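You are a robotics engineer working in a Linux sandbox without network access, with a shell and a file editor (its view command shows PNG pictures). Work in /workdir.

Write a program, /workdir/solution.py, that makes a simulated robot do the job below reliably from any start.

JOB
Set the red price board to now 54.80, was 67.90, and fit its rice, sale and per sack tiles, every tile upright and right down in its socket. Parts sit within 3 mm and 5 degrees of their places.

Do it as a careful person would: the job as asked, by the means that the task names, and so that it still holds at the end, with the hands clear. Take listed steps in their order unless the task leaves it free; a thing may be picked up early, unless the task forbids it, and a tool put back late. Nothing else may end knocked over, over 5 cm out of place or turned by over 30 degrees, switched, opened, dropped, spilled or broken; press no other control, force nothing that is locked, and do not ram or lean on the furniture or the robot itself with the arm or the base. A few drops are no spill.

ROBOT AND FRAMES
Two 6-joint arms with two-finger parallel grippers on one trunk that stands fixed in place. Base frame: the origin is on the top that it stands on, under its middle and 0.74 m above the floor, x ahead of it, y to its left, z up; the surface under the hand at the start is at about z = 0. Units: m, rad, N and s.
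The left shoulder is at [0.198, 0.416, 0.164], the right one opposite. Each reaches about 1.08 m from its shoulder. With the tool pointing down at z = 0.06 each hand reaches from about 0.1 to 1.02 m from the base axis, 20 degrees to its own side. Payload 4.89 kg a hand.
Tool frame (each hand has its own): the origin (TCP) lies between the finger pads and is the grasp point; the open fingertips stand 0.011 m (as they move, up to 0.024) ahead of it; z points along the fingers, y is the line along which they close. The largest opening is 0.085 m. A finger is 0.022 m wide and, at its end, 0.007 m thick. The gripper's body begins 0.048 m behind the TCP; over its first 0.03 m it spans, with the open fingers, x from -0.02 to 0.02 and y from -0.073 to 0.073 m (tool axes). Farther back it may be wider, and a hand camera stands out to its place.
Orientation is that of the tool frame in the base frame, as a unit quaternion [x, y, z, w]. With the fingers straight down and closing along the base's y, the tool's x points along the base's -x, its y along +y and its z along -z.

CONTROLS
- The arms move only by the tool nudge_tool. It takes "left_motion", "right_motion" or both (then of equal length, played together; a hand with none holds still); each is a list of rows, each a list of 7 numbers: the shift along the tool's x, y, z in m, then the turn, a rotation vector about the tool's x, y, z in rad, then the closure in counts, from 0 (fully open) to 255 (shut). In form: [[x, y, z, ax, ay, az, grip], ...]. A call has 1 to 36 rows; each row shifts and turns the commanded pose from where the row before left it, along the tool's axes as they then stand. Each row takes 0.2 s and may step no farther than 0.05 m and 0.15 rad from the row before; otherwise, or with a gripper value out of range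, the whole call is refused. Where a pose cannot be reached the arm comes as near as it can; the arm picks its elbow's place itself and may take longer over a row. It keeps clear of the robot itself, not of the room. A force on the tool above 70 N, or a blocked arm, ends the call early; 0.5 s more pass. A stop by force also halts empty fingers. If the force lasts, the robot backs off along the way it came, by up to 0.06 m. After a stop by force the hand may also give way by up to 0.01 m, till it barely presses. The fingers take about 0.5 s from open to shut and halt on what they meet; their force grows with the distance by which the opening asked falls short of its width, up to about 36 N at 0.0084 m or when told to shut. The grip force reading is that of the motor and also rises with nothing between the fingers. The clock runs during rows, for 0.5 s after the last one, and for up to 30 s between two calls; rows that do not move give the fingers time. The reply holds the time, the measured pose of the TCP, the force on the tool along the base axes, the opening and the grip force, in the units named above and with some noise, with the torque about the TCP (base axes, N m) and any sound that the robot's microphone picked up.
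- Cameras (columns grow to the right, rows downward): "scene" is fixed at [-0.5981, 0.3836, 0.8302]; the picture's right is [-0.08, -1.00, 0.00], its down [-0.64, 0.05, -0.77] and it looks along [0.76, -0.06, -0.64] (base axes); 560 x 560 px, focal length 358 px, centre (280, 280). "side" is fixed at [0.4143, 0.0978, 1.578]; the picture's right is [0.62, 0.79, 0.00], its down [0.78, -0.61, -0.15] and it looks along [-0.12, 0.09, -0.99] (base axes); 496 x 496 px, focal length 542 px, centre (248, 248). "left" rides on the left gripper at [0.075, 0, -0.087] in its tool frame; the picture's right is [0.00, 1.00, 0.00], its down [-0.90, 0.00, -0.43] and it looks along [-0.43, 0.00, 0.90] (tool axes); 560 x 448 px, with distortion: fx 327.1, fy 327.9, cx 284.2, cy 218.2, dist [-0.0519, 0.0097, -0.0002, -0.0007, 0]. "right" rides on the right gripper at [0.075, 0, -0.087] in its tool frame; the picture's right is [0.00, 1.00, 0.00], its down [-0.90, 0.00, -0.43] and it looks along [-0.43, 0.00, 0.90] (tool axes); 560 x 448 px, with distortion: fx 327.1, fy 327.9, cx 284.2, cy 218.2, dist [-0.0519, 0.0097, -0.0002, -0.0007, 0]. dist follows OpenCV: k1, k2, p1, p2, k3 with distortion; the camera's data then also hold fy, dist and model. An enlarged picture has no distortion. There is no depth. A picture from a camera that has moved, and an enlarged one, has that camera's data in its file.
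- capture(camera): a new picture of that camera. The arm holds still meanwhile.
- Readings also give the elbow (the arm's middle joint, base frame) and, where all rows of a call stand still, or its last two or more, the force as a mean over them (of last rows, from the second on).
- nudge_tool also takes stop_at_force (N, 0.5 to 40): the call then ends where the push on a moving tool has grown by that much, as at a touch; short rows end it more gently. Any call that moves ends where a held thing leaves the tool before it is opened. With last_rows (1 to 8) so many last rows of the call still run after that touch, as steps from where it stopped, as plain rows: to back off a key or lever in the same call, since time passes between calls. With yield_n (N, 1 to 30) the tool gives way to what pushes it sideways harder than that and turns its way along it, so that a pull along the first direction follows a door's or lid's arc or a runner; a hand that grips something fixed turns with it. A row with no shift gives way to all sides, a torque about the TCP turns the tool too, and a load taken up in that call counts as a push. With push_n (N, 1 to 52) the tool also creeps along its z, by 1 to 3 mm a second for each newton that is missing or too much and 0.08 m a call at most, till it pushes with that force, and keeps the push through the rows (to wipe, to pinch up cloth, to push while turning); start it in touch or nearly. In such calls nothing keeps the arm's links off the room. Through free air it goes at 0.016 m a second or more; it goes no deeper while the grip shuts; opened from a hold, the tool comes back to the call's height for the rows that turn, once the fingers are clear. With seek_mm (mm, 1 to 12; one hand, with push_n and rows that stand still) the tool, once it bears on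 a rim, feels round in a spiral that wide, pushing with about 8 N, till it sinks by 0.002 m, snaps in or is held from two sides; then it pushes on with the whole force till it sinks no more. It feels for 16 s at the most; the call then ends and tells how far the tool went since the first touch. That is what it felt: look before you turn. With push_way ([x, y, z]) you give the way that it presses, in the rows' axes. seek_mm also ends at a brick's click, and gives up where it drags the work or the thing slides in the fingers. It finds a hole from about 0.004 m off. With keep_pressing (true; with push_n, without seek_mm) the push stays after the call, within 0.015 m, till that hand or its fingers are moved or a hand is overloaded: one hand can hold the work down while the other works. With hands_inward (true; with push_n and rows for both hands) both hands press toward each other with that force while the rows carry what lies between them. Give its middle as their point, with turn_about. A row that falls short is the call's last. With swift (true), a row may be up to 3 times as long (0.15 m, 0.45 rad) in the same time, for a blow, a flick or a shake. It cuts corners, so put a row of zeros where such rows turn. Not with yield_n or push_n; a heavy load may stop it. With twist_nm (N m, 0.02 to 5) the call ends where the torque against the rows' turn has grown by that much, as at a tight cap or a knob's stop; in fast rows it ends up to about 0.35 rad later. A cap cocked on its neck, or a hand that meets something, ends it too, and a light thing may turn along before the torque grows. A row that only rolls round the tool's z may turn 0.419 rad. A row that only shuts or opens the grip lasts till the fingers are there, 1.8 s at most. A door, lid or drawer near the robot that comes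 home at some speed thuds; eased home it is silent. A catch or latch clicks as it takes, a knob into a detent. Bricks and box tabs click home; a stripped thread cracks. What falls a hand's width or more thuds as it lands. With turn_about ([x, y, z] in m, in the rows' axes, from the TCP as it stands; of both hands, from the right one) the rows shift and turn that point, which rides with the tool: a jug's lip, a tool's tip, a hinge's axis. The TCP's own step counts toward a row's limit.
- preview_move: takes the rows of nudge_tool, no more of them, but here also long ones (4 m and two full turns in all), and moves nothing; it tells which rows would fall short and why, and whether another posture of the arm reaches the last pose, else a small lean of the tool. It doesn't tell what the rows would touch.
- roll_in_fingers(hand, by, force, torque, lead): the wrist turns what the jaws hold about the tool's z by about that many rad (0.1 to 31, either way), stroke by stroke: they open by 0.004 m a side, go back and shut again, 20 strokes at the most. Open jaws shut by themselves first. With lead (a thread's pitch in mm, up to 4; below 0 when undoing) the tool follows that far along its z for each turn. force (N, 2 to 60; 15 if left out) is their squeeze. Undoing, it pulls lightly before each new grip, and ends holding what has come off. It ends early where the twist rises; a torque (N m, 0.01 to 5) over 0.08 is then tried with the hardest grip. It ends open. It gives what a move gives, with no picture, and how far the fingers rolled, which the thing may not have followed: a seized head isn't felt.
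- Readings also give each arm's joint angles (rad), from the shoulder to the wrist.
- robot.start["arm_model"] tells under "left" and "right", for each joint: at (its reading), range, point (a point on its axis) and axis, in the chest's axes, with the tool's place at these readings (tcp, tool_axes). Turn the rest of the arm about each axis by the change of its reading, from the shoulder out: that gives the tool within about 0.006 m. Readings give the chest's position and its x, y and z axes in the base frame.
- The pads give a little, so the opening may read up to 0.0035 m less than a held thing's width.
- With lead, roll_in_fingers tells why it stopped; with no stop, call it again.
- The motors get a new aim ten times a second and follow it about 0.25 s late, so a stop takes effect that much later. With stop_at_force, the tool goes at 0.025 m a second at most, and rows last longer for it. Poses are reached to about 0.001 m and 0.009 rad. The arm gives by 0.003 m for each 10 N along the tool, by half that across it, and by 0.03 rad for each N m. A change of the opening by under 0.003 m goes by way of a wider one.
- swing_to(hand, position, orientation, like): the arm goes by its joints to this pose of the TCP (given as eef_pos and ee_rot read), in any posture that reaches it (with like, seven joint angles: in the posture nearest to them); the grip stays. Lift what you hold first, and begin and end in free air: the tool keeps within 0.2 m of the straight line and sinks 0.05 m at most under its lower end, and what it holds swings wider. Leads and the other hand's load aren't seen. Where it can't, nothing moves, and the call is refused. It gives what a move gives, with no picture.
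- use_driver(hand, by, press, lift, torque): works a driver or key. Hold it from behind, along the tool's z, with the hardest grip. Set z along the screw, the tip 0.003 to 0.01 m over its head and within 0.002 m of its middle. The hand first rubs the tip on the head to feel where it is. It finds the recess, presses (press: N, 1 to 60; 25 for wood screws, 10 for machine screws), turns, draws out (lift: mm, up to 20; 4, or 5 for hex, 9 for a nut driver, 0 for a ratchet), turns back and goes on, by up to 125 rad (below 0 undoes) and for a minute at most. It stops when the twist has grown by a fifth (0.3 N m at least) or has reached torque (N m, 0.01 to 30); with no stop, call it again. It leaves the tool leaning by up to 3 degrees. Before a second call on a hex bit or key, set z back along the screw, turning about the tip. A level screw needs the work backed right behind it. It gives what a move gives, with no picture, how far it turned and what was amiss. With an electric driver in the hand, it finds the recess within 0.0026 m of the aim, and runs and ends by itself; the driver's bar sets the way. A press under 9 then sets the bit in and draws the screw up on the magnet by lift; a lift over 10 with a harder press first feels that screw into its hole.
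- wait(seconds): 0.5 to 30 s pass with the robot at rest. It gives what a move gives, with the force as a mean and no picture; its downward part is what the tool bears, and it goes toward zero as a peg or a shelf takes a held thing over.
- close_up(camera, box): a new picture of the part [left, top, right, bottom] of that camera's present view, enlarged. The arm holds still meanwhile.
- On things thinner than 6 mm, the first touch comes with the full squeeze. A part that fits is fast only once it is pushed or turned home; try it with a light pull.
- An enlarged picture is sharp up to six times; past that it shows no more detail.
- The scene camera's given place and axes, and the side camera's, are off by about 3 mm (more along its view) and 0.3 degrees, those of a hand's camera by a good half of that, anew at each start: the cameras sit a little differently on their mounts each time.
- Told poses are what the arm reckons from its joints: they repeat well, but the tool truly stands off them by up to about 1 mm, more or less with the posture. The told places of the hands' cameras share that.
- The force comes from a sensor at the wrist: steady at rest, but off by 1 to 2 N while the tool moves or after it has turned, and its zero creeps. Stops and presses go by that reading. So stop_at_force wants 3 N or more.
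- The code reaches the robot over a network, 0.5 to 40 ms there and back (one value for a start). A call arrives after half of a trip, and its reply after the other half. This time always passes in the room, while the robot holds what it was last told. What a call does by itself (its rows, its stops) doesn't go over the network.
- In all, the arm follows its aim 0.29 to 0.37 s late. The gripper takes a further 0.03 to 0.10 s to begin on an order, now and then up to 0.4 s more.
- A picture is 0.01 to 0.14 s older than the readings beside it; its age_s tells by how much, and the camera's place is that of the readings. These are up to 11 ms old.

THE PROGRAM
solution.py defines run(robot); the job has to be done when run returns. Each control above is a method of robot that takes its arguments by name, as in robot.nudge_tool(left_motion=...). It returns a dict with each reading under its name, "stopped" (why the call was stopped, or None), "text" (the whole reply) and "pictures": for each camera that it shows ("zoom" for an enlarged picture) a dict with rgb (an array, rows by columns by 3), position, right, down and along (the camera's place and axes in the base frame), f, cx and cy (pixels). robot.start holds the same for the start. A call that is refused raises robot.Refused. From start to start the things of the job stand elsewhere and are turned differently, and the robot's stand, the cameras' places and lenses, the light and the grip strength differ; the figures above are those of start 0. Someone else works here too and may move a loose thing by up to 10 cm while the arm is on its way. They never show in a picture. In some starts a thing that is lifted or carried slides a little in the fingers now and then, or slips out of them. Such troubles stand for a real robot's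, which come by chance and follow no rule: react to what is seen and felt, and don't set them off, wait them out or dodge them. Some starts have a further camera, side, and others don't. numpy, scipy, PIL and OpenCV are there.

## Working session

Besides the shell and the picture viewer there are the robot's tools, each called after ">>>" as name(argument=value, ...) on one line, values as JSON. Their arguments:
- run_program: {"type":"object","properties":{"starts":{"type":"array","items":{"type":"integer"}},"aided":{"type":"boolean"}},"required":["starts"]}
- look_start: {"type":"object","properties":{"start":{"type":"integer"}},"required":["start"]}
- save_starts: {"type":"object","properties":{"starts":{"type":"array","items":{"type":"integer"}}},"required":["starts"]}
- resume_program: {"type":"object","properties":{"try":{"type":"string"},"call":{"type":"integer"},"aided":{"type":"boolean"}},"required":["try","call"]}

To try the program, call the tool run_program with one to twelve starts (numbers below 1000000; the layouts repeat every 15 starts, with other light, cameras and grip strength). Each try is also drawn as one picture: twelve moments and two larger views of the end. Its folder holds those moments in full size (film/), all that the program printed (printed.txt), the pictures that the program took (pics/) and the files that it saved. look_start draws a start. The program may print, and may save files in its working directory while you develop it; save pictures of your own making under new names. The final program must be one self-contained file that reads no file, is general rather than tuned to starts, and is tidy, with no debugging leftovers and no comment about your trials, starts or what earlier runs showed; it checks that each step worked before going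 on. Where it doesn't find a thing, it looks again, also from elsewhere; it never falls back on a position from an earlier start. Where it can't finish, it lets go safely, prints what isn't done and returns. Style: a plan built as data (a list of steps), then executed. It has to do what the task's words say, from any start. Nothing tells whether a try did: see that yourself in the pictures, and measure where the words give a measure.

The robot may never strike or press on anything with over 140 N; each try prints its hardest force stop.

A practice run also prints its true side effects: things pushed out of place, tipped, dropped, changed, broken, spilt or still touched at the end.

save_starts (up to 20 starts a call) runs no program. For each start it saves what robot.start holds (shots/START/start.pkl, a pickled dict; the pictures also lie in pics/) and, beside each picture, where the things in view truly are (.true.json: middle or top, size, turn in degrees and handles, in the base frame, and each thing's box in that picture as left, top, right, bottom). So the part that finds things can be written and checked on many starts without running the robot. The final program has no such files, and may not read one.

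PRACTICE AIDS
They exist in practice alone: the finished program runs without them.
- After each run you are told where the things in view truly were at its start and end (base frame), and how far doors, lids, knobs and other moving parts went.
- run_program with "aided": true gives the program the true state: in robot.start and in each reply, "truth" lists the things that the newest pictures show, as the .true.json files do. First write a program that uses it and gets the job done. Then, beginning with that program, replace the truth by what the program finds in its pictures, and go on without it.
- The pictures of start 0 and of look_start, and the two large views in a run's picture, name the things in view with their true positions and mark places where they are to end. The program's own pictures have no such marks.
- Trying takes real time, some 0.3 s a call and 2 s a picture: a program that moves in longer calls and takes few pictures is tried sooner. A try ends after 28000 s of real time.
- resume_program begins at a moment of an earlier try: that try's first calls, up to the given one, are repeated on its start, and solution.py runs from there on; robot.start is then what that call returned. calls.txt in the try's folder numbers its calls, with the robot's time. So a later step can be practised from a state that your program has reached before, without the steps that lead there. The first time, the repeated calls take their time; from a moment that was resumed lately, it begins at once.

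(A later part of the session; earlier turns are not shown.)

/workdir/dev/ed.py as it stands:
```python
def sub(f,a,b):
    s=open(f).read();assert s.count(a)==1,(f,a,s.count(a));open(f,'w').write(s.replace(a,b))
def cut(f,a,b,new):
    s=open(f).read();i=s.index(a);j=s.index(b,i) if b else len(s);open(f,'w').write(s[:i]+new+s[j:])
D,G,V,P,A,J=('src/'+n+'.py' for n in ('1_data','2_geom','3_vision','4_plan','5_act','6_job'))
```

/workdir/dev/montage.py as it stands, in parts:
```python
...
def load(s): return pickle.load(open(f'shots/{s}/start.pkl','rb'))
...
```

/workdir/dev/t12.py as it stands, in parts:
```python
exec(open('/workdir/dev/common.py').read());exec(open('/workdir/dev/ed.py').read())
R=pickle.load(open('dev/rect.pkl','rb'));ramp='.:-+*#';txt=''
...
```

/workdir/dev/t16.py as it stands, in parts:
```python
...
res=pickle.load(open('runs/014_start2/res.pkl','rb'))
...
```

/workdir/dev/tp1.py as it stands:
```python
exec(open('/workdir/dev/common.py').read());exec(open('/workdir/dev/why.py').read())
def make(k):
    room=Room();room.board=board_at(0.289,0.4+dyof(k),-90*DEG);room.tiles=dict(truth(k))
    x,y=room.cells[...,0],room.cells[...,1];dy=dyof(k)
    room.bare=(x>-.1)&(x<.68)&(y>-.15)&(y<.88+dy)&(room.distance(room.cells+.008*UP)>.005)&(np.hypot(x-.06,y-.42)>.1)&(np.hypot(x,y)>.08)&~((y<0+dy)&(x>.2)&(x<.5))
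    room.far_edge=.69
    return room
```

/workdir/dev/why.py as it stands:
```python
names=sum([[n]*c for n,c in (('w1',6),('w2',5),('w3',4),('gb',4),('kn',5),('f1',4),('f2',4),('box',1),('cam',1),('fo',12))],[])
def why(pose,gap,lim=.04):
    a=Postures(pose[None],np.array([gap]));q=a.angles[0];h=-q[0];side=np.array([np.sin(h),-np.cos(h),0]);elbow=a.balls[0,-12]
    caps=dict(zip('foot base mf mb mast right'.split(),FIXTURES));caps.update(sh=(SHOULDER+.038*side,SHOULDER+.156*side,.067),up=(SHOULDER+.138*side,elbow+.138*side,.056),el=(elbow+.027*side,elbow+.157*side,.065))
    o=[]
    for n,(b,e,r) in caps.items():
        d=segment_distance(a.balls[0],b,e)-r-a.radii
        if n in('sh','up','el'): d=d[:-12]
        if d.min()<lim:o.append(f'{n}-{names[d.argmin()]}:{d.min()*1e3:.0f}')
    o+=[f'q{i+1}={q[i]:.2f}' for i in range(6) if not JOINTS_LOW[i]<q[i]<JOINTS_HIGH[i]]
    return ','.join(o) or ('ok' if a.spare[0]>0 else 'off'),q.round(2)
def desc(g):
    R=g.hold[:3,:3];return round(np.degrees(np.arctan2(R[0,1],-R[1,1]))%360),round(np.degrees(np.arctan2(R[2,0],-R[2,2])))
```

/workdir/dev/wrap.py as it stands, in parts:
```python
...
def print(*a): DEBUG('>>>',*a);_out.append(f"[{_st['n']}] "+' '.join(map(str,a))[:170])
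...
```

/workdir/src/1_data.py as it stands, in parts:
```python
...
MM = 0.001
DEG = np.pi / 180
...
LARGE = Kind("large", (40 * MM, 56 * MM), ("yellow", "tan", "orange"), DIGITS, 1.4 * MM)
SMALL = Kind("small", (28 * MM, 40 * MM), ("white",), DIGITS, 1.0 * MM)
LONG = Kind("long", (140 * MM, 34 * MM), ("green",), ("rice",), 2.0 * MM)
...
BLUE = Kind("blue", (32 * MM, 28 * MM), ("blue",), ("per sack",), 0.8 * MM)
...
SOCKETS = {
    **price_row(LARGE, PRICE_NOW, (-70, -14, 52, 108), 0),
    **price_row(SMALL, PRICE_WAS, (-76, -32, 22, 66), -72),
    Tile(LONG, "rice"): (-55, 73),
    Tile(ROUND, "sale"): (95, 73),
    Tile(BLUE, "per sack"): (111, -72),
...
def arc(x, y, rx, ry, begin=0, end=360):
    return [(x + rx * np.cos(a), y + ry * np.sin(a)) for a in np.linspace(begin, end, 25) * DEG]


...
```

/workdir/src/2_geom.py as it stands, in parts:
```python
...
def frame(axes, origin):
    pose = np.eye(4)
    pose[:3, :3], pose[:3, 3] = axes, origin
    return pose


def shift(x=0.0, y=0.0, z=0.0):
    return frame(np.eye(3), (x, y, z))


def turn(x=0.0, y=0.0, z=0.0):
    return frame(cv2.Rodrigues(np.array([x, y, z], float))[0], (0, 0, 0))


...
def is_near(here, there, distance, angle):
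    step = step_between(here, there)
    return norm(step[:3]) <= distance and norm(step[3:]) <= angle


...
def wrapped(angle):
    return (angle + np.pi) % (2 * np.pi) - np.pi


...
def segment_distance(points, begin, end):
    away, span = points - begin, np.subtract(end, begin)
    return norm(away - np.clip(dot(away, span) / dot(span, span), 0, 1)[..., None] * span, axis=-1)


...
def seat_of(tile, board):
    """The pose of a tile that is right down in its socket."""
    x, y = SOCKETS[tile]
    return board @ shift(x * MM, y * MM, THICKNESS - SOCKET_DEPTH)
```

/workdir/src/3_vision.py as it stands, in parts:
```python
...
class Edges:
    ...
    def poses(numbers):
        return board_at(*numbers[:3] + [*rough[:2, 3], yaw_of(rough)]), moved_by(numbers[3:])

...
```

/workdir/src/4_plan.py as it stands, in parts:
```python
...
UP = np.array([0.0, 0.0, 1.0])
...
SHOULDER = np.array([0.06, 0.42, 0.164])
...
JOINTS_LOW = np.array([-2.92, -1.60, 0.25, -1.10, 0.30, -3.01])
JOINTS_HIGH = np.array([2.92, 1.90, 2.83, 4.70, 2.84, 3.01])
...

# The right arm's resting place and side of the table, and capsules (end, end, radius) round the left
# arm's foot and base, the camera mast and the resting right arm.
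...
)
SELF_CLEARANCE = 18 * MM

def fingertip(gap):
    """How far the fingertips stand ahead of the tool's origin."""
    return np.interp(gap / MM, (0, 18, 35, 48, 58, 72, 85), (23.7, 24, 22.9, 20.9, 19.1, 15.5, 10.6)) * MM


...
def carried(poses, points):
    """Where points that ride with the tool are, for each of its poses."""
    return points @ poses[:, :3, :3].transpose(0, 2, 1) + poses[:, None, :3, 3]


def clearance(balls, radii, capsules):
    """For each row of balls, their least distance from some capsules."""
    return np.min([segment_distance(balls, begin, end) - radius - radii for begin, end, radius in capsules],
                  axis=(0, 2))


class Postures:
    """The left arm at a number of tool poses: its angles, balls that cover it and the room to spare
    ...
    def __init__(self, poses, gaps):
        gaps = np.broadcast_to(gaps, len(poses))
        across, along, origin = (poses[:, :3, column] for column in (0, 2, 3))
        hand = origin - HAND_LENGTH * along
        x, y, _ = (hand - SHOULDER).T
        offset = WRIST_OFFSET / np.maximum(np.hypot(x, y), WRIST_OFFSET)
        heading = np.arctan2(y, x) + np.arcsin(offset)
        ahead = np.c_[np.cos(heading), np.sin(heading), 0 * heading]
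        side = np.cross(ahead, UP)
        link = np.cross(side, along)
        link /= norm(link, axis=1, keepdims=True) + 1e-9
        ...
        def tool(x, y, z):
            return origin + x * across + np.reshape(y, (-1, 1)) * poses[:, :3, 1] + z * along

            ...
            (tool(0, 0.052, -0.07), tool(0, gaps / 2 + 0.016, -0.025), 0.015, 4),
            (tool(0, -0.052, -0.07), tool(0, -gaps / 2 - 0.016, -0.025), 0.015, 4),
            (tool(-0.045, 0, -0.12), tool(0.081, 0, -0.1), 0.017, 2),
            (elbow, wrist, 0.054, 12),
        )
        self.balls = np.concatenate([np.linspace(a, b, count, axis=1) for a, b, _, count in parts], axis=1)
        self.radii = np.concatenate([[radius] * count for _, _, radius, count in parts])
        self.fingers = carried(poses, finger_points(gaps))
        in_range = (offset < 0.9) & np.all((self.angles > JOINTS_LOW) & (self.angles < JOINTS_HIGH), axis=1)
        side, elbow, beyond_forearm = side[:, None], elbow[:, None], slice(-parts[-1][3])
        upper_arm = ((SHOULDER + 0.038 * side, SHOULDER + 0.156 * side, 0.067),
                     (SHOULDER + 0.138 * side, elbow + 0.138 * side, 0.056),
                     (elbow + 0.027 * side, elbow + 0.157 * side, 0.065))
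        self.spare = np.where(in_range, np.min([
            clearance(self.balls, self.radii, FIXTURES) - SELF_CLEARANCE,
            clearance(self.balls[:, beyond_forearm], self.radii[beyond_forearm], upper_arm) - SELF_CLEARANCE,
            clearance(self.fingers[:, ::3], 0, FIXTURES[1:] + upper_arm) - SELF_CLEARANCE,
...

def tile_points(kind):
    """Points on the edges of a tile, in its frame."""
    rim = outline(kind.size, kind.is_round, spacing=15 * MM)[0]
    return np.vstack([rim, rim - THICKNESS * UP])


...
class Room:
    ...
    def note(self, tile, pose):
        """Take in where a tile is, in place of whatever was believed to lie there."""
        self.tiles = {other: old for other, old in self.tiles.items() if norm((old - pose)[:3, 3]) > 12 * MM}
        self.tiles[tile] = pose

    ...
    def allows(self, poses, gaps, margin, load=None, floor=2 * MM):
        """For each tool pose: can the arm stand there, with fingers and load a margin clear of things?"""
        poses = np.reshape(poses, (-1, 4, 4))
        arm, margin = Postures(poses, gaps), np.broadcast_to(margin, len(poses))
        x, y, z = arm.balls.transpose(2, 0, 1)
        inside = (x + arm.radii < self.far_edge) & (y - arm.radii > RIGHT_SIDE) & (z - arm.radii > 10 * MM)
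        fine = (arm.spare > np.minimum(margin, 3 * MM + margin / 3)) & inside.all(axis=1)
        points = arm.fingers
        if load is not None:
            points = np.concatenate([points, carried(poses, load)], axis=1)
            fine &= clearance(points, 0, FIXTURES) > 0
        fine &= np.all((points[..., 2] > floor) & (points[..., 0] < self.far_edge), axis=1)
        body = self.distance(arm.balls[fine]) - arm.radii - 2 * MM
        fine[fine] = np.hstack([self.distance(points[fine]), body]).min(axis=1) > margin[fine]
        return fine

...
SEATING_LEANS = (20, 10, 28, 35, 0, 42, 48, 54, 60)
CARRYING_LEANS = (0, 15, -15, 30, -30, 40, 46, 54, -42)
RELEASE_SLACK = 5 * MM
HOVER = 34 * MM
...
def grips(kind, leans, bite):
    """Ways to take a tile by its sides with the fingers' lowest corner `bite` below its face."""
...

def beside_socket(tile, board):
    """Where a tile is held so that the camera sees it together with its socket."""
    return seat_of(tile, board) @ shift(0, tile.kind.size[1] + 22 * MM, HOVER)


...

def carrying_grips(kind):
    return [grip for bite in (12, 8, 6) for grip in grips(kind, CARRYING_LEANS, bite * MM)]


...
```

View /workdir/view/a.png

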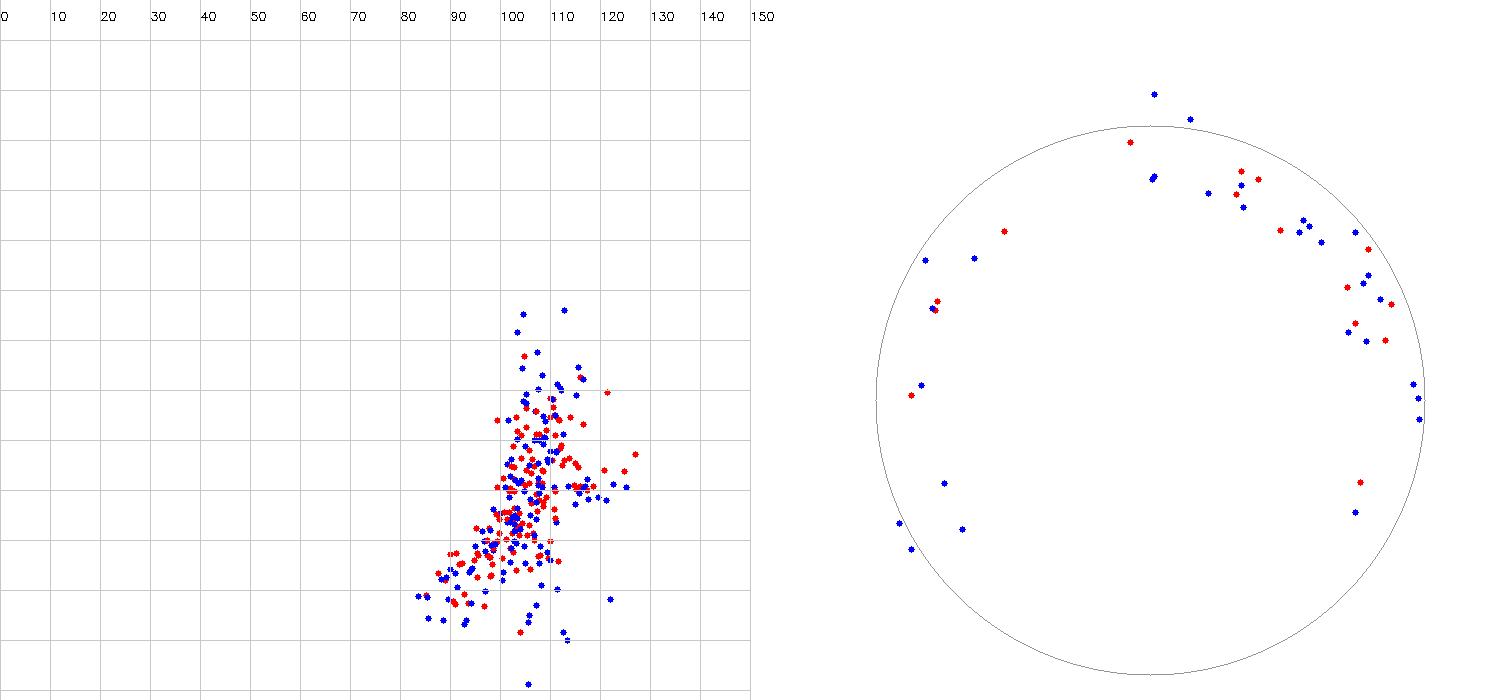

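```bash
cd /workdir && cat > dev/t17.py <<'E'
__name__='x';exec(open('/workdir/dev/t16.py').read())
from scipy.optimize import least_squares
P=np.array([b[2] for b in bnd]);gap=np.array([b[1] for b in bnd]);kind=np.array([b[0] for b in bnd])
by=collections.defaultdict(list)
for k,g,p,_ in bnd:
    w=why(p,g,.2)[0].split(',');w=[(int(x.split(':')[1]),x.split(':')[0]) for x in w if ':' in x];d,n=min(w);by[k,n.rstrip('12') if n[-2]=='f' else n,g>.05].append(d)
for k in sorted(by): v=np.array(by[k]);print(k,len(v),np.percentile(v,[0,10,50,90,100]))
# sphere-sphere RANSAC on foot data
F=P[kind=='foot'];G=gap[kind=='foot'];rng=np.random.default_rng(0)
for sel in (G<.05,G>.05):
  f=F[sel];out=[]
  for it in range(60):
    def r(x):
        h=np.array([[sx*x[0],sy*x[1],x[2]] for sx in(1,-1) for sy in (1,-1)]);q=carried(f,h)
        return segment_distance(q,(.06,.42,x[3]),(.06,.42,.16)).min(1)-x[4]
    s=least_squares(r,[rng.uniform(0,.02),rng.uniform(0,.05),rng.uniform(-.06,.02),rng.uniform(0,.1),.1],loss='cauchy',f_scale=.001)
    out.append((int((abs(s.fun)<.001).sum()),*(s.x*1e3).round()))
  print(len(f),sorted(set(out))[::-1][:4])
E
python dev/t17.py
```

```text
('arm', 'base-cam', False) 2 [15.  15.6 18.  20.4 21. ]
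('arm', 'base-cam', True) 1 [21. 21. 21. 21. 21.]
('arm', 'base-f', False) 5 [14.  20.  42.  44.6 45. ]
('arm', 'base-f', True) 14 [14.  20.1 32.  36.7 41. ]
('arm', 'base-fo', False) 43 [16. 17. 18. 19. 20.]
('arm', 'base-fo', True) 52 [15. 16. 18. 19. 23.]
('arm', 'foot-f', False) 9 [15.  15.8 30.  38.4 40. ]
('arm', 'foot-f', True) 11 [ 5. 13. 24. 45. 46.]
('arm', 'mast-fo', False) 1 [34. 34. 34. 34. 34.]
('arm', 'mast-w3', False) 1 [5. 5. 5. 5. 5.]
('arm', 'mast-w3', True) 1 [5. 5. 5. 5. 5.]
('arm', 'sh-box', False) 2 [27. 27. 27. 27. 27.]
('arm', 'sh-cam', False) 44 [ 0.  10.3 17.  22.  42. ]
('arm', 'sh-cam', True) 42 [-2.  10.1 17.  25.7 39. ]
('arm', 'sh-f', False) 46 [ 7.  19.  29.  47.5 51. ]
('arm', 'sh-f', True) 37 [12.  16.6 27.  40.  51. ]
('arm', 'sh-gb', True) 1 [30. 30. 30. 30. 30.]
('arm', 'sh-kn', False) 18 [ 9.  13.7 17.5 22.6 24. ]
('arm', 'sh-kn', True) 19 [11. 13. 21. 25. 38.]
('foot', 'base-cam', True) 1 [30. 30. 30. 30. 30.]
('foot', 'base-f', False) 14 [32.  34.3 47.  51.  58. ]
('foot', 'base-f', True) 16 [23. 36. 44. 47. 52.]
('foot', 'base-fo', False) 1 [23. 23. 23. 23. 23.]
('foot', 'base-fo', True) 3 [15.  17.6 28.  32.  33. ]
('foot', 'foot-f', False) 57 [22.  29.  42.  50.4 60. ]
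('foot', 'foot-f', True) 56 [11.  21.  37.  45.5 53. ]
('foot', 'sh-box', False) 4 [16.  18.7 25.5 35.8 40. ]
('foot', 'sh-box', True) 4 [27.  27.9 32.  34.  34. ]
('foot', 'sh-cam', False) 24 [ 9.  17.2 24.5 38.7 46. ]
('foot', 'sh-cam', True) 18 [14.  19.7 30.  41.8 47. ]
('foot', 'sh-f', False) 14 [24.  26.3 36.  48.2 56. ]
('foot', 'sh-f', True) 19 [10.  23.4 28.  47.  50. ]
('foot', 'sh-kn', False) 14 [18.  20.3 26.  37.2 40. ]
('foot', 'sh-kn', True) 13 [22.  24.  29.  38.8 42. ]
('seat', 'base-f', True) 1 [19. 19. 19. 19. 19.]
('seat', 'base-fo', False) 33 [16. 17. 18. 19. 20.]
('seat', 'base-fo', True) 28 [15.  16.  18.  18.3 20. ]
('seat', 'sh-cam', False) 57 [-2.   8.2 16.  19.  23. ]
('seat', 'sh-cam', True) 61 [ 0.  7. 16. 18. 22.]
('seat', 'sh-f', False) 10 [19.  19.  22.  25.2 27. ]
('seat', 'sh-f', True) 8 [14.  18.2 22.  28.1 33. ]
('seat', 'sh-kn', False) 10 [21.  21.9 23.  24.1 25. ]
('seat', 'sh-kn', True) 7 [20.  21.2 23.  25.  25. ]
128 [(38, np.float64(2.0), np.float64(17.0), np.float64(5.0), np.float64(76.0), np.float64(121.0)), (38, np.float64(-2.0), np.float64(17.0), np.float64(5.0), np.float64(76.0), np.float64(121.0)), (36, np.float64(-5.0), np.float64(20.0), np.float64(14.0), np.float64(54.0), np.float64(112.0)), (35, np.float64(5.0), np.float64(20.0), np.float64(14.0), np.float64(55.0), np.float64(112.0))]
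130 [(33, np.float64(2.0), np.float64(33.0), np.float64(-3.0), np.float64(72.0), np.float64(121.0)), (33, np.float64(-2.0), np.float64(33.0), np.float64(-3.0), np.float64(72.0), np.float64(121.0)), (32, np.float64(14.0), np.float64(33.0), np.float64(5.0), np.float64(71.0), np.float64(107.0)), (32, np.float64(-14.0), np.float64(33.0), np.float64(5.0), np.float64(71.0), np.float64(107.0))]
```

```bash
cd /workdir && cat > dev/t18.py <<'E'
__name__='x';exec(open('/workdir/dev/t16.py').read())
from scipy.optimize import least_squares
keep=[b for b in bnd if not re.search(r'(fo|w\d):',why(b[2],b[1],.024)[0]) and 'mast' not in why(b[2],b[1],.04)[0]]
starts={id(r[2]):r for r in res}
As=np.array([r[2] for r in res]);atstart=np.array([np.abs(As-b[2]).sum((1,2)).min()<1e-9 for b in keep])
P=np.array([b[2] for b in keep]+[o[2] for o in okp]);gap=np.array([b[1] for b in keep]+[o[1] for o in okp]);n=len(keep)
print(n,atstart.sum())
arm=Postures(P,gap);h=-arm.angles[:,0];side=np.c_[np.sin(h),-np.cos(h),0*h][:,None];elbow=arm.balls[:,-12][:,None];updir=(elbow-SHOULDER)/.425
def model(mode):
    P0=dict(bz0=.064,bz1=.184,br=.09,s0=.038,s1=.158,sr=.087,ur=.075,
      t_y=.004,t_z=-.012,t_r=.02, p_y=.004,p_z=-.03,p_r=.02, m_y=.012,m_z=-.045,m_r=.025, k_y=.05,k_g=.1,k_z=-.07,k_r=.025, c_x=.081,c_y=.003,c_z=-.1,c_r=.017, g_z=-.11,g_r=.05)
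    def dist(x):
        g=dict(zip(P0,x));o=0*gap;tip=fingertip(gap)
        S=[(o,gap/2+g[k+'_y'],tip+g[k+'_z'],g[k+'_r']) for k in 'tpm']+[(o,g['k_y']+g['k_g']*(gap-.048),o+g['k_z'],g['k_r']),(o+g['c_x'],o+g['c_y'],o+g['c_z'],g['c_r']),(o,o,o+g['g_z'],g['g_r'])]
        pts=np.stack([np.stack([a,s*b,c],-1) for a,b,c,_ in S for s in(1,-1)],1);r=np.repeat([s[3] for s in S],2);q=carried(P,pts)
        caps=[(np.array([.06,.42,g['bz0']]),np.array([.06,.42,g['bz1']]),g['br']),(SHOULDER+g['s0']*side,SHOULDER+g['s1']*side,g['sr'])]
        D=[(segment_distance(q,a,b) if mode==0 else np.min([norm(q-(a+(b-a)*t),axis=-1) for t in np.linspace(0,1,mode)],0))-R-r for a,b,R in caps]
        D.append(segment_distance(q,SHOULDER+.138*side,elbow+.138*side)-g['ur']-r)
        return np.concatenate(D,1)
    x0=np.array(list(P0.values()));sc=np.array([.3 if k=='k_g' else .02 for k in P0])
    def f(x):
        d=dist(x).min(1);d[n:]=np.minimum(d[n:]+.003,0);d[:n][atstart]=np.maximum(d[:n][atstart],0);return np.r_[d/.001,(x-x0)/sc]
    rng=np.random.default_rng(0)
    s=min((least_squares(f,x0+rng.normal(0,.2,len(x0))*sc*(i>0),loss='soft_l1',x_scale=sc,max_nfev=60) for i in range(4)),key=lambda s:s.cost)
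    D=dist(s.x)[:n];am=D.argmin(1)
    print(mode,round(s.cost),{k:round(float(v*1e3)) for k,v in zip(P0,s.x)},np.percentile(s.fun[:n],[0,1,5,25,50,75,95,99,100]))
    print('   ',[(('base','sh','up')[a//6],'tpmkcg'[a%6],int((am//2==a).sum()),round(float(s.fun[:n][am//2==a].std()),1)) for a in sorted(set(am//2))])
for m in (0,2,3,4): model(m)
E
time python dev/t18.py
```

```text
643 9
0 1291 {'bz0': 63, 'bz1': 149, 'br': 97, 's0': 39, 's1': 155, 'sr': 66, 'ur': 85, 't_y': -1, 't_z': -13, 't_r': 20, 'p_y': 3, 'p_z': -31, 'p_r': 18, 'm_y': 16, 'm_z': -59, 'm_r': 24, 'k_y': 47, 'k_g': 50, 'k_z': -75, 'k_r': 27, 'c_x': 81, 'c_y': 5, 'c_z': -101, 'c_r': 17, 'g_z': -99, 'g_r': 57} [-18.38 -11.23  -6.57  -1.8    0.03   1.84   5.31   7.43   9.18]
    [('base', 't', 303, 4.3), ('base', 'm', 7, 6.1), ('base', 'c', 18, 4.6), ('sh', 't', 1, 0.0), ('sh', 'c', 1, 0.0), ('up', 't', 44, 3.1), ('up', 'm', 27, 1.5), ('up', 'k', 89, 1.6), ('up', 'c', 146, 1.7), ('up', 'g', 7, 3.8)]
2 1139 {'bz0': 66, 'bz1': 102, 'br': 99, 's0': 13, 's1': 135, 'sr': 85, 'ur': 75, 't_y': -2, 't_z': -13, 't_r': 19, 'p_y': 15, 'p_z': -50, 'p_r': 20, 'm_y': 16, 'm_z': -65, 'm_r': 24, 'k_y': 48, 'k_g': 27, 'k_z': -75, 'k_r': 26, 'c_x': 81, 'c_y': 5, 'c_z': -100, 'c_r': 17, 'g_z': -102, 'g_r': 57} [-17.48  -8.66  -6.11  -1.55   0.     1.66   5.16   7.3    8.54]
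    [('base', 't', 296, 4.1), ('base', 'p', 9, 4.5), ('base', 'm', 1, 0.0), ('sh', 't', 55, 3.1), ('sh', 'p', 10, 1.4), ('sh', 'm', 24, 2.1), ('sh', 'k', 83, 1.5), ('sh', 'c', 157, 1.8), ('sh', 'g', 7, 4.0), ('up', 't', 1, 0.0)]
3 1278 {'bz0': 64, 'bz1': 151, 'br': 97, 's0': 40, 's1': 157, 'sr': 68, 'ur': 85, 't_y': -1, 't_z': -12, 't_r': 20, 'p_y': 6, 'p_z': -41, 'p_r': 20, 'm_y': 16, 'm_z': -59, 'm_r': 24, 'k_y': 47, 'k_g': 50, 'k_z': -75, 'k_r': 27, 'c_x': 81, 'c_y': 6, 'c_z': -101, 'c_r': 16, 'g_z': -100, 'g_r': 57} [-18.56 -11.07  -6.54  -1.85   0.02   1.79   5.25   7.5    8.67]
    [('base', 't', 302, 4.3), ('base', 'm', 7, 6.2), ('base', 'c', 21, 4.3), ('sh', 't', 1, 0.0), ('sh', 'c', 2, 1.1), ('up', 't', 44, 3.2), ('up', 'm', 26, 1.5), ('up', 'k', 88, 1.6), ('up', 'c', 145, 1.7), ('up', 'g', 7, 3.8)]
4 1290 {'bz0': 65, 'bz1': 150, 'br': 97, 's0': 39, 's1': 157, 'sr': 66, 'ur': 84, 't_y': -2, 't_z': -13, 't_r': 20, 'p_y': 10, 'p_z': -26, 'p_r': 15, 'm_y': 16, 'm_z': -59, 'm_r': 24, 'k_y': 47, 'k_g': 51, 'k_z': -75, 'k_r': 27, 'c_x': 82, 'c_y': 6, 'c_z': -101, 'c_r': 16, 'g_z': -101, 'g_r': 58} [-18.62 -11.16  -6.58  -1.88   0.01   1.83   5.31   7.63   8.77]
    [('base', 't', 300, 4.3), ('base', 'p', 6, 5.3), ('base', 'm', 5, 5.6), ('base', 'c', 20, 4.5), ('sh', 't', 1, 0.0), ('sh', 'c', 2, 0.8), ('up', 't', 44, 3.2), ('up', 'p', 1, 0.0), ('up', 'm', 26, 1.5), ('up', 'k', 86, 1.6), ('up', 'c', 145, 1.7), ('up', 'g', 7, 3.8)]
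real	0m38.672s
user	1m12.945s
sys	0m0.084s
```

```bash
cd /workdir && cat > dev/t19.py <<'E'
s=open('/workdir/dev/t18.py').read();exec(s[:s.index('def model')])
o=0*gap;tip=fingertip(gap)
q=carried(P,np.stack([np.stack([o,sg*(gap/2-.002),tip-.013],-1) for sg in(1,-1)],1))
d=segment_distance(q,np.array([.06,.42,.065]),np.array([.06,.42,.15]));i=d.argmin(1);q=q[np.arange(len(q)),i];d=d.min(1)
sel=(np.arange(len(q))<n)&(d<.128)&(q[:,2]<.09)
v=q-SHOULDER;az=np.arctan2(v[:,1],v[:,0]);nrm=np.array([.06,.42,.065])-q;nrm/=norm(nrm,axis=1)[:,None];loc=np.einsum('nij,ni->nj',P[:,:3,:3],nrm)
im=np.full((800,1500,3),255,np.uint8)
for k,(name,x) in enumerate((('az',az),('az-h',wrapped(az-h)),('z',q[:,2]),('nx',loc[:,0]),('ny',loc[:,1]),('nz',loc[:,2]))):
    lo,hi=x[sel].min(),x[sel].max();ox,oy=k%3*500,k//3*400;cv2.putText(im,f'{name} {lo:.2f} {hi:.2f}',(ox+10,oy+20),0,.6,0);cv2.rectangle(im,(ox,oy),(ox+499,oy+399),0)
    for a,b,g in zip(x[sel],d[sel],gap[sel]): cv2.circle(im,(int(ox+10+480*(a-lo)/(hi-lo)),int(oy+390-(b-.095)*10000)),2,(0,0,255) if g<.05 else (255,0,0),-1)
cv2.imwrite('view/a.png',im)
E
python dev/t19.py
```

```text
643 9
```

View /workdir/view/a.png

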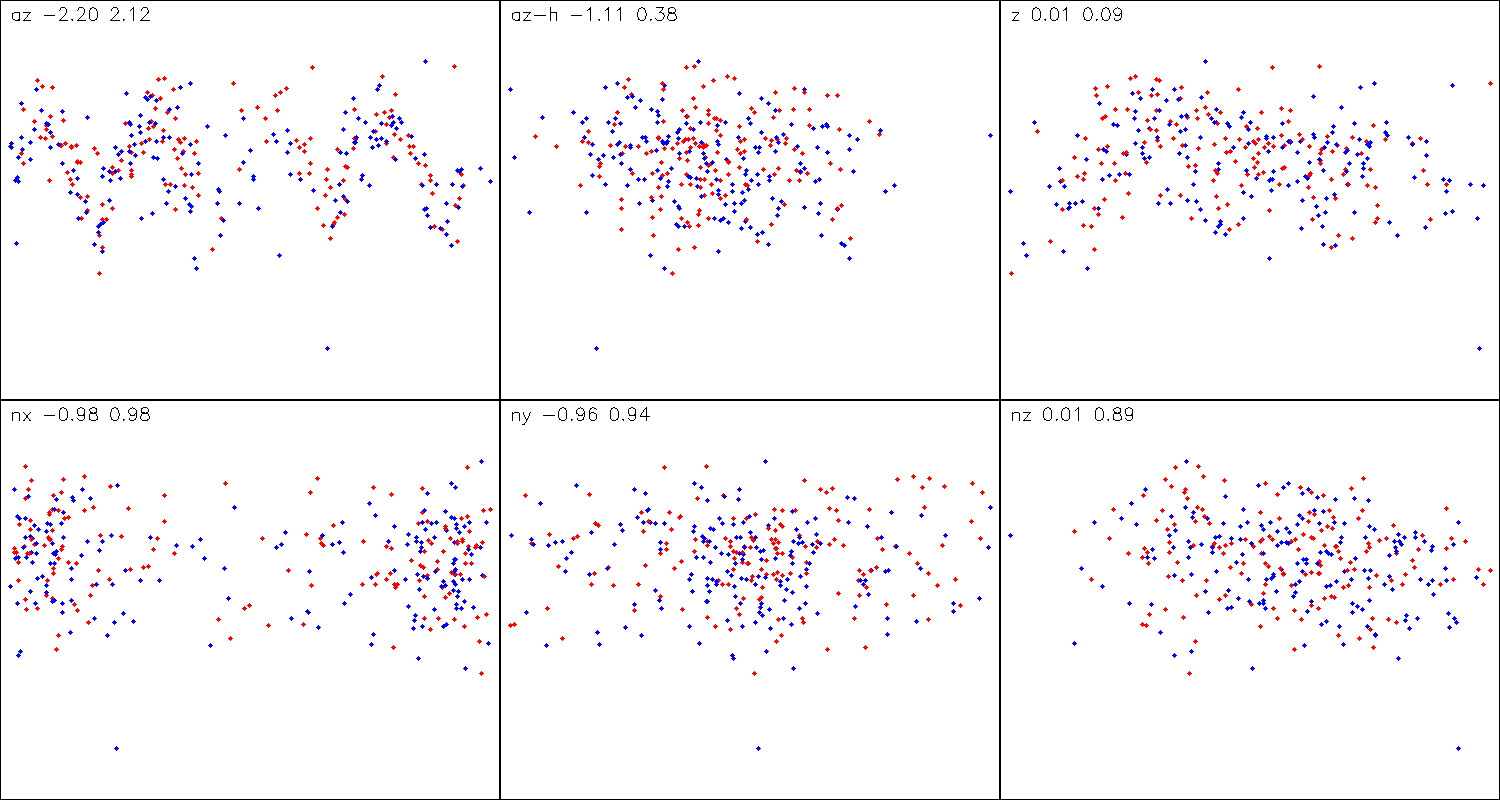

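```bash
cd /workdir && cat > dev/t20.py <<'E'
s=open('/workdir/dev/t18.py').read();exec(s[:s.index('def model')])
def model(mode):
    P0=dict(rho=.045,ph=.15,fz=.045,fr=.055,bz0=.064,br=.09,s1=.155,sr=.082,ur=.075,
      t_y=.002,t_z=-.012,t_r=.018, p_y=.008,p_z=-.035,p_r=.018, m_y=.016,m_z=-.059,m_r=.024, k_y=.048,k_z=-.075,k_r=.027, c_x=.081,c_y=.005,c_z=-.1,c_r=.017, g_z=-.10,g_r=.057)
    def dist(x):
        g=dict(zip(P0,x));o=0*gap;tip=fingertip(gap)
        S=[(o,gap/2+g[k+'_y'],tip+g[k+'_z'],g[k+'_r']) for k in 'tpm']+[(o,o+g['k_y'],o+g['k_z'],g['k_r']),(o+g['c_x'],o+g['c_y'],o+g['c_z'],g['c_r']),(o,o,o+g['g_z'],g['g_r'])]
        pts=np.stack([np.stack([a,s*b,c],-1) for a,b,c,_ in S for s in(1,-1)],1);r=np.repeat([s[3] for s in S],2);q=carried(P,pts)
        caps=[(np.array([.06,.42,g['bz0']]),np.array([.06,.42,.176]),g['br']),(SHOULDER+.038*side,SHOULDER+g['s1']*side,g['sr'])]
        D=[(segment_distance(q,a,b) if mode==0 else np.min([norm(q-(a+(b-a)*t),axis=-1) for t in np.linspace(0,1,mode)],0))-R-r for a,b,R in caps]
        D.append(segment_distance(q,SHOULDER+.138*side,elbow+.138*side)-g['ur']-r)
        D.append(np.min([norm(q-[.06+g['rho']*np.cos(a),.42+g['rho']*np.sin(a),g['fz']],axis=-1) for a in g['ph']+np.arange(6)*np.pi/3],0)-g['fr']-r)
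        return np.concatenate(D,1)
    x0=np.array(list(P0.values()));sc=np.array([.3 if k=='ph' else .01 for k in P0])
    def f(x):
        d=dist(x).min(1);d[n:]=np.minimum(d[n:]+.003,0);d[:n][atstart]=np.maximum(d[:n][atstart],0);return np.r_[d/.001,(x-x0)/sc]
    rng=np.random.default_rng(0)
    s=min((least_squares(f,x0+rng.normal(0,.3,len(x0))*sc*(i>0),loss='soft_l1',x_scale=sc,max_nfev=60) for i in range(4)),key=lambda s:s.cost)
    D=dist(s.x)[:n];am=D.argmin(1)
    print(mode,round(s.cost),{k:round(float(v*1e3)) for k,v in zip(P0,s.x)},np.percentile(s.fun[:n],[0,1,5,25,50,75,95,99,100]))
    print('   ',[(('base','sh','up','foot')[a//6],'tpmkcg'[a%6],int((am//2==a).sum()),round(float(s.fun[:n][am//2==a].std()),1)) for a in sorted(set(am//2))])
for m in (0,3): model(m)
E
time python dev/t20.py
```

```text
643 9
0 634 {'rho': 54, 'ph': 124, 'fz': 55, 'fr': 50, 'bz0': 64, 'br': 86, 's1': 155, 'sr': 66, 'ur': 86, 't_y': 1, 't_z': -11, 't_r': 16, 'p_y': 7, 'p_z': -16, 'p_r': 13, 'm_y': 17, 'm_z': -60, 'm_r': 23, 'k_y': 46, 'k_z': -77, 'k_r': 27, 'c_x': 82, 'c_y': 6, 'c_z': -101, 'c_r': 15, 'g_z': -100, 'g_r': 57} [-10.23  -6.39  -3.49  -1.18   0.01   1.16   2.96   4.65   8.04]
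    [('base', 't', 13, 4.1), ('base', 'm', 2, 3.6), ('base', 'c', 3, 2.2), ('sh', 't', 1, 0.0), ('sh', 'c', 5, 1.4), ('up', 't', 43, 3.3), ('up', 'm', 38, 1.5), ('up', 'k', 82, 1.6), ('up', 'c', 146, 1.7), ('up', 'g', 11, 3.4), ('foot', 't', 285, 1.9), ('foot', 'p', 11, 1.3), ('foot', 'm', 3, 1.6)]
3 625 {'rho': 54, 'ph': 124, 'fz': 56, 'fr': 50, 'bz0': 61, 'br': 88, 's1': 155, 'sr': 67, 'ur': 85, 't_y': 1, 't_z': -11, 't_r': 17, 'p_y': 10, 'p_z': -33, 'p_r': 14, 'm_y': 17, 'm_z': -61, 'm_r': 24, 'k_y': 46, 'k_z': -76, 'k_r': 28, 'c_x': 82, 'c_y': 5, 'c_z': -101, 'c_r': 16, 'g_z': -99, 'g_r': 57} [-9.84 -6.29 -3.4  -1.18  0.02  1.13  2.84  4.22  7.63]
    [('base', 't', 15, 4.5), ('base', 'm', 2, 4.8), ('base', 'c', 10, 1.6), ('sh', 'c', 2, 1.3), ('up', 't', 42, 2.9), ('up', 'm', 40, 1.5), ('up', 'k', 78, 1.6), ('up', 'c', 146, 1.7), ('up', 'g', 11, 3.4), ('foot', 't', 293, 1.9), ('foot', 'p', 1, 0.0), ('foot', 'm', 3, 1.7)]
real	0m28.603s
user	0m52.779s
sys	0m0.067s
```

```bash
cd /workdir && cp -r src dev/src_before_014 && python - <<'E'
exec(open('dev/ed.py').read())
cut(P,"# The right arm's resting place","SELF_CLEARANCE",'''# The right arm's resting place and its side of the table.
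RIGHT_REST = shift(0.42, -0.64, 0.35) @ turn(y=np.pi)
RIGHT_SIDE = -0.25

# Capsules (end, end, radius) round the left arm's foot and base, the camera mast and the resting right
# arm, and the distance that the arm keeps from them and from its own links.
FOOT = [(0.06 + x, 0.42 + y, 0.055) for x, y in arc(0, 0, 0.054, 0.054, 7, 367)[4::4]]
FIXTURES = (
    *((ball, ball + MM * UP, 0.032) for ball in FOOT),
    ((0.06, 0.42, 0.0), (0.06, 0.42, 0.016), 0.060), ((0.06, 0.42, 0.064), (0.06, 0.42, 0.176), 0.072),
    ((0.0, 0.0, 0.0), (0.0, 0.0, 0.03), 0.052), ((0.04, 0.0, 0.06), (-0.07, 0.0, 0.12), 0.028),
    ((0.0, 0.0, 0.1), (-0.16, 0.0, 0.8), 0.018), ((0.17, -0.33, 0.16), (0.10, -0.26, 0.58), 0.07),
)
''')
cut(P,"        in_range = (offset < 0.9)","\n\ndef tile_points",'''        guards = [(tool(0, sign * y, z), radius) for sign in (-1, 1) for y, z, radius in (
            (gaps / 2 + 0.001, fingertip(gaps) - 0.011, 0.017), (gaps / 2 + 0.017, fingertip(gaps) - 0.06, 0.024),
            (0.046, -0.077, 0.027), (0.005, -0.1, 0.053))]
        balls = np.concatenate([np.stack([ball for ball, _ in guards], axis=1), self.balls], axis=1)
        radii = np.r_[[radius for _, radius in guards], self.radii] + SELF_CLEARANCE
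        side, elbow, beyond_forearm = side[:, None], elbow[:, None], slice(-parts[-1][3])
        upper_arm = ((SHOULDER + 0.038 * side, SHOULDER + 0.138 * side, 0.068),
                     (SHOULDER + 0.138 * side, elbow + 0.138 * side, 0.056),
                     (elbow + 0.027 * side, elbow + 0.157 * side, 0.065))
        in_range = (offset < 0.9) & np.all((self.angles > JOINTS_LOW) & (self.angles < JOINTS_HIGH), axis=1)
        self.spare = np.minimum(clearance(balls, radii, FIXTURES),
                                clearance(balls[:, beyond_forearm], radii[beyond_forearm], upper_arm))
        self.spare[~in_range] = -1
''')
sub(P,"np.reshape(y, (-1, 1)) * poses[:, :3, 1] + z * along","np.reshape(y, (-1, 1)) * closing + np.reshape(z, (-1, 1)) * along")
sub(P,"across, along, origin = (poses[:, :3, column] for column in (0, 2, 3))","across, closing, along, origin = poses[:, :3].transpose(2, 0, 1)")
sub(P,"clearance(points, 0, FIXTURES) > 0","clearance(points, 0, FIXTURES) > 8 * MM")
E
cat > dev/t21.py <<'E'
__name__='x';exec(open('/workdir/dev/t16.py').read())
Pq=np.array([b[2] for b in bnd]);g=np.array([b[1] for b in bnd]);k=np.array([b[0] for b in bnd]);s=Postures(Pq,g).spare*1e3
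for kk in set(k): print(kk,np.percentile(s[k==kk],[0,1,5,25,50,75,95,99,100]))
for i in np.argsort(-s)[:14]: print(k[i],g[i],round(s[i]),Pq[i][:3,3],why(Pq[i],g[i],.05)[0])
r=[r for r in pickle.load(open('runs/007_start2/res.pkl','rb')) if 'other arm' not in r[-1] and 'another' not in r[-1]]
s=Postures(np.array([frame(x[2],x[1]) for x in r]),.048).spare*1e3;bad=np.array(['no clear' in x[-1] for x in r]);tag=np.array([x[0] for x in r])
for t in set(tag): print(t,'bad',np.sort(s[bad&(tag==t)])[::-1][:12].round(),'ok',np.sort(s[~bad&(tag==t)&(s>-900)])[:30:3].round())
E
sed -i "s/'foot base mf mb mast right'/'r0 r1 r2 r3 r4 r5 foot base mf mb mast right'/; s/SHOULDER+.156\*side,.067/SHOULDER+.138*side,.068/" dev/why.py; python dev/t21.py
```

```text
seat [-21.19 -19.04 -12.6   -3.09  -1.33  -0.08   1.17   1.78   3.3 ]
foot [-1000.     -10.24    -4.56    -2.45    -1.16     0.12     1.83     3.24     4.07]
arm [-20.81 -15.94 -12.28  -3.93  -1.28   0.01   1.81   3.84  16.49]
arm 0.0344 16 [0.21 0.45 0.29] mast-fo:34
arm 0.0344 5 [0.17 0.61 0.03] base-fo:26,sh-cam:23,up-cam:35
arm 0.0344 4 [0.04 0.62 0.04] base-fo:30,sh-cam:22,up-cam:34
foot 0.0624 4 [0.12 0.54 0.03] r0-f1:47
arm 0.0344 4 [0.06 0.25 0.03] base-fo:29,sh-box:27,up-box:39
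arm 0.0624 4 [0.12 0.58 0.03] r5-cam:46,base-fo:22,sh-w1:42,up-w1:42
foot 0.0624 4 [0.14 0.31 0.03] r4-f2:42
foot 0.0344 3 [0.19 0.44 0.02] r5-f1:47
seat 0.0344 3 [0.27 0.32 0.06] base-fo:27,sh-cam:21,up-cam:35
arm 0.0344 3 [0.07 0.23 0.03] base-fo:35,sh-cam:21,up-cam:33
arm 0.0344 3 [0.02 0.63 0.03] base-fo:27,sh-cam:21,up-cam:34
foot 0.0344 3 [0.16 0.49 0.02] r0-f2:41,base-f2:50
foot 0.0624 3 [0.17 0.49 0.05] r0-f1:41
arm 0.0624 3 [0.1  0.25 0.05] r4-f1:48,sh-cam:21,up-cam:33
pole bad [19. 12. -0. -1. -1. -2. -2. -2. -3. -3. -3. -3.] ok [-43. -36. -29. -25. -22. -21. -20. -18. -17. -15.]
base bad [-0. -1. -1. -2. -3. -3. -3. -3. -3. -4. -4. -4.] ok [-24. -17. -13. -11. -11.  -9.  -6.  -5.  -4.  -3.]
```

```bash
cd /workdir && python - <<'E'
exec(open('dev/ed.py').read())
sub(P,"""((SHOULDER + 0.038 * side, SHOULDER + 0.138 * side, 0.068),
""","""((SHOULDER + 0.038 * side, SHOULDER + 0.138 * side, 0.052),
                     (SHOULDER + 0.134 * side, SHOULDER + 0.138 * side, 0.068),
""")
E
sed -i "s/sh=(SHOULDER+.038\*side/sh=(SHOULDER+.134*side/" dev/why.py; python dev/t21.py
```

```text
arm [-13.14 -11.37  -5.39  -2.09  -0.82   0.3    2.16   4.06  16.49]
foot [-1000.      -7.11    -4.3     -2.27    -1.1      0.28     2.12     3.33     4.07]
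seat [-6.69 -5.86 -3.63 -1.62 -0.4   0.26  1.68  2.5   4.13]
arm 0.0344 16 [0.21 0.45 0.29] mast-fo:34
arm 0.0344 5 [0.17 0.61 0.03] base-fo:26,sh-cam:23,up-cam:35
arm 0.0344 4 [0.04 0.62 0.04] base-fo:30,sh-cam:22,up-cam:34
seat 0.0344 4 [0.26 0.37 0.05] base-fo:24,sh-cam:22,up-cam:36
arm 0.0344 4 [0.09 0.32 0.25] sh-f2:50
foot 0.0624 4 [0.12 0.54 0.03] r0-f1:47
arm 0.0624 4 [0.14 0.55 0.08] r0-f2:44,base-f2:36,sh-box:30,up-box:42
seat 0.0344 4 [0.27 0.32 0.06] base-fo:27,sh-cam:22,up-cam:35
arm 0.0344 4 [0.06 0.25 0.03] base-fo:29,sh-box:27,up-box:39
arm 0.0624 4 [0.12 0.58 0.03] r5-cam:46,base-fo:22,sh-w1:42,up-w1:42
foot 0.0624 4 [0.14 0.31 0.03] r4-f2:42
foot 0.0344 3 [0.19 0.44 0.02] r5-f1:47
arm 0.0344 3 [0.02 0.63 0.03] base-fo:27,sh-cam:21,up-cam:34
arm 0.0344 3 [0.07 0.23 0.03] base-fo:35,sh-cam:21,up-cam:33
base bad [-0. -0. -1. -1. -2. -3. -3. -3. -3. -3. -4. -4.] ok [-24. -17. -11. -10.  -8.  -6.  -5.  -2.  -1.  -0.]
pole bad [19. 12. -0. -1. -1. -2. -2. -2. -3. -3. -3. -3.] ok [-43. -36. -29. -25. -22. -21. -20. -18. -17. -15.]
```

```bash
cd /workdir && cat > dev/t22.py <<'E'
exec(open('/workdir/dev/tp1.py').read())
for k in (0,2):
    room=make(k)
    for t in SOCKETS:
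        room.tiles.pop(t,None);seat=seat_of(t,room.board);line=[]
        for ang in (270,180,0):
            row=[]
            for lean in (20,28,35,42,48,54,60):
                g=[g for g in grips(t.kind,(lean,),.008) if desc(g)[0]==ang]
                if not g: continue
                g=g[0];ps=np.array([seat@shift(z=z)@g.hold for z in (0,.018,HOVER)]);s=Postures(ps,g.width+.005).spare*1e3
                row.append('-' if s.min()<-9 else f'{lean}:{s[0]:.0f}/{s.min():.0f}'+('' if room.allows(ps[0],g.width+.005,.001)[0] or s[0]<1 else 'X'))
            line.append(f'{ang}[{" ".join(row)}]')
        if t.kind in(LARGE,SMALL,BLUE): print(k,t.mark,*line)
        room.note(t,seat)
E
python dev/t22.py
```

```text
0 5 270[20:29/28 28:58/55 35:76/72 42:92/85 48:105/95 54:105/100 60:105/100] 180[- - - - - - -] 0[- - - 42:-8/-9 48:5/-1 54:19/1 60:33/3]
0 4 270[20:21/19 28:44/43 35:63/62 42:81/80 48:96/89 54:104/94 60:104/97] 180[- - - - - 54:3/3 60:25/25] 0[- - - - - - -]
0 8 270[20:16/14 28:38/37 35:57/56 42:76/75 48:91/90 54:106/97 60:113/98] 180[- - 35:12/12 42:34/34 48:53/53 54:74/74 60:83/82] 0[- - - - - - -]
0 0 270[20:37/34 28:56/54 35:72/71 42:89/88 48:104/102 54:118/115 60:132/115] 180[20:14/14 28:40/40 35:63/63 42:87/87 48:107/107 54:113/110 60:116/110] 0[- - - - - - -]
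0 6 270[- - 35:12/-5 42:28/17 48:40/32 54:40/32 60:40/32] 180[- - - - - - -] 0[- - - - - - -]
0 7 270[- - - 42:16/8 48:31/24 54:36/28 60:36/28] 180[- - - - - - -] 0[- - - - - - -]
0 9 270[- - - 42:8/7 48:22/21 54:37/32 60:40/32] 180[- - - - 48:-9/-9 54:12/10 60:14/11] 0[- - - - - - -]
0 0 270[- - - 42:5/3 48:21/19 54:36/34 60:51/48] 180[- - 35:-7/-7 42:20/20 48:36/34 54:39/34 60:42/34] 0[- - - - - - -]
0 per sack 270[- - 35:2/0 42:19/17 48:34/32 54:49/46 60:63/59] 180[- 28:14/14 35:42/42 42:68/64 48:72/64 54:72/64 60:72/64] 0[- - - - - - -]
2 5 270[20:55/55 28:81/81 35:103/103 42:124/124 48:141/136 54:142/138 60:142/138] 180[- - - - - - -] 0[20:24/24 28:43/43 35:61/61 42:78/73 48:94/75 54:98/77 60:101/80]
2 4 270[20:38/38 28:65/65 35:89/86 42:107/99 48:115/109 54:116/111 60:116/111] 180[- - - - - - -] 0[- 28:-5/-5 35:11/11 42:28/27 48:43/29 54:57/31 60:60/34]
2 8 270[20:27/26 28:55/51 35:71/67 42:87/82 48:101/91 54:104/99 60:104/99] 180[- - - - - - -] 0[- - - - - - 60:15/-8]
2 0 270[20:16/14 28:39/38 35:58/57 42:77/76 48:92/90 54:104/93 60:104/95] 180[- - - - 48:8/8 54:28/28 60:49/49] 0[- - - - - - -]
2 6 270[20:3/3 28:24/24 35:44/44 42:63/63 48:81/81 54:94/87 60:94/87] 180[- - - - - - -] 0[- 28:9/9 35:31/31 42:52/52 48:69/55 54:81/58 60:84/62]
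2 7 270[- 28:7/-0 35:28/24 42:49/44 48:68/58 54:68/62 60:68/62] 180[- - - - - - -] 0[- - - 42:6/6 48:24/17 54:41/20 60:51/24]
2 9 270[- - 35:13/-4 42:29/18 48:41/33 54:41/33 60:41/33] 180[- - - - - - -] 0[- - - - - - -]
2 0 270[- - - 42:16/8 48:31/24 54:36/28 60:36/28] 180[- - - - - - -] 0[- - - - - - -]
2 per sack 270[- - 35:-8/-9 42:11/10 48:25/22 54:37/29 60:37/29] 180[- - - - - 54:3/3 60:15/12] 0[- - - - - - -]
```

```bash
cd /workdir && python - <<'E'
exec(open('dev/ed.py').read())
cut(P,"def beside_socket","def carrying_grips",'''def beside_socket(tile, board, grip):
    """Where a tile may be held so that the camera sees it together with its socket, the best first."""
    seat, size = seat_of(tile, board), np.array(tile.kind.size)
    ahead, uphill = grip.hold[:2, 0] / norm(grip.hold[:2, 0]), np.array([0, 1])
    ways = [uphill] if tile.kind == LONG else [ahead, ahead + uphill / 2, uphill]
    return [seat @ shift(*way * (size + 24 * MM), HOVER) for way in ways]


def seating_grips(room, tile, refused=()):
    """The grips with which a tile can be put in and let go, if possible even when it sits askew."""
    candidates = [grip for grip in grips(tile.kind, LONG_LEANS if tile.kind == LONG else SEATING_LEANS, 8 * MM)
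                  if not any(is_near(grip.hold, other.hold, np.inf, DEG) for other in refused)]
    holds, widths = np.array([one.hold for one in candidates]), np.array([one.width for one in candidates])
    seat = seat_of(tile, room.board)
    fine = room.allows(seat @ holds, widths + RELEASE_SLACK, 1 * MM)
    fine &= room.allows(seat @ shift(z=HOVER) @ holds, widths + RELEASE_SLACK, 4 * MM)
    safe = fine.copy()
    for height, skew in product((0, HOVER), np.vstack([np.eye(3), -np.eye(3)]) * 3 * DEG):
        safe &= Postures(seat @ shift(z=height) @ turn(*skew) @ holds, widths).spare > 2 * MM
    found = list(compress(candidates, safe if safe.any() else fine))
    steepest = max(35, min((grip.lean for grip in found), default=0) + 7)
    return [grip for grip in found if grip.lean <= steepest]


''')
sub(P,"CARRYING_LEANS = ","LONG_LEANS = (0, 10, -10, 20)\nCARRYING_LEANS = ")
E
time python dev/tp4.py
```

```text
Traceback (most recent call last):
  File "/workdir/dev/tp4.py", line 22, in <module>
    for k in range(15): play(make(k),k)
                        ~~~~^^^^^^^^^^^
  File "/workdir/dev/tp4.py", line 13, in play
    load=place(inv(g.hold),tile_points(t.kind));to=beside_socket(t,room.board)@g.hold if so is None else way_out(so@g.hold)[1]
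                                                   ~~~~~~~~~~~~~^^^^^^^^^^^^^^
TypeError: beside_socket() missing 1 required positional argument: 'grip'

real	0m0.903s
user	0m1.219s
sys	0m0.063s
```

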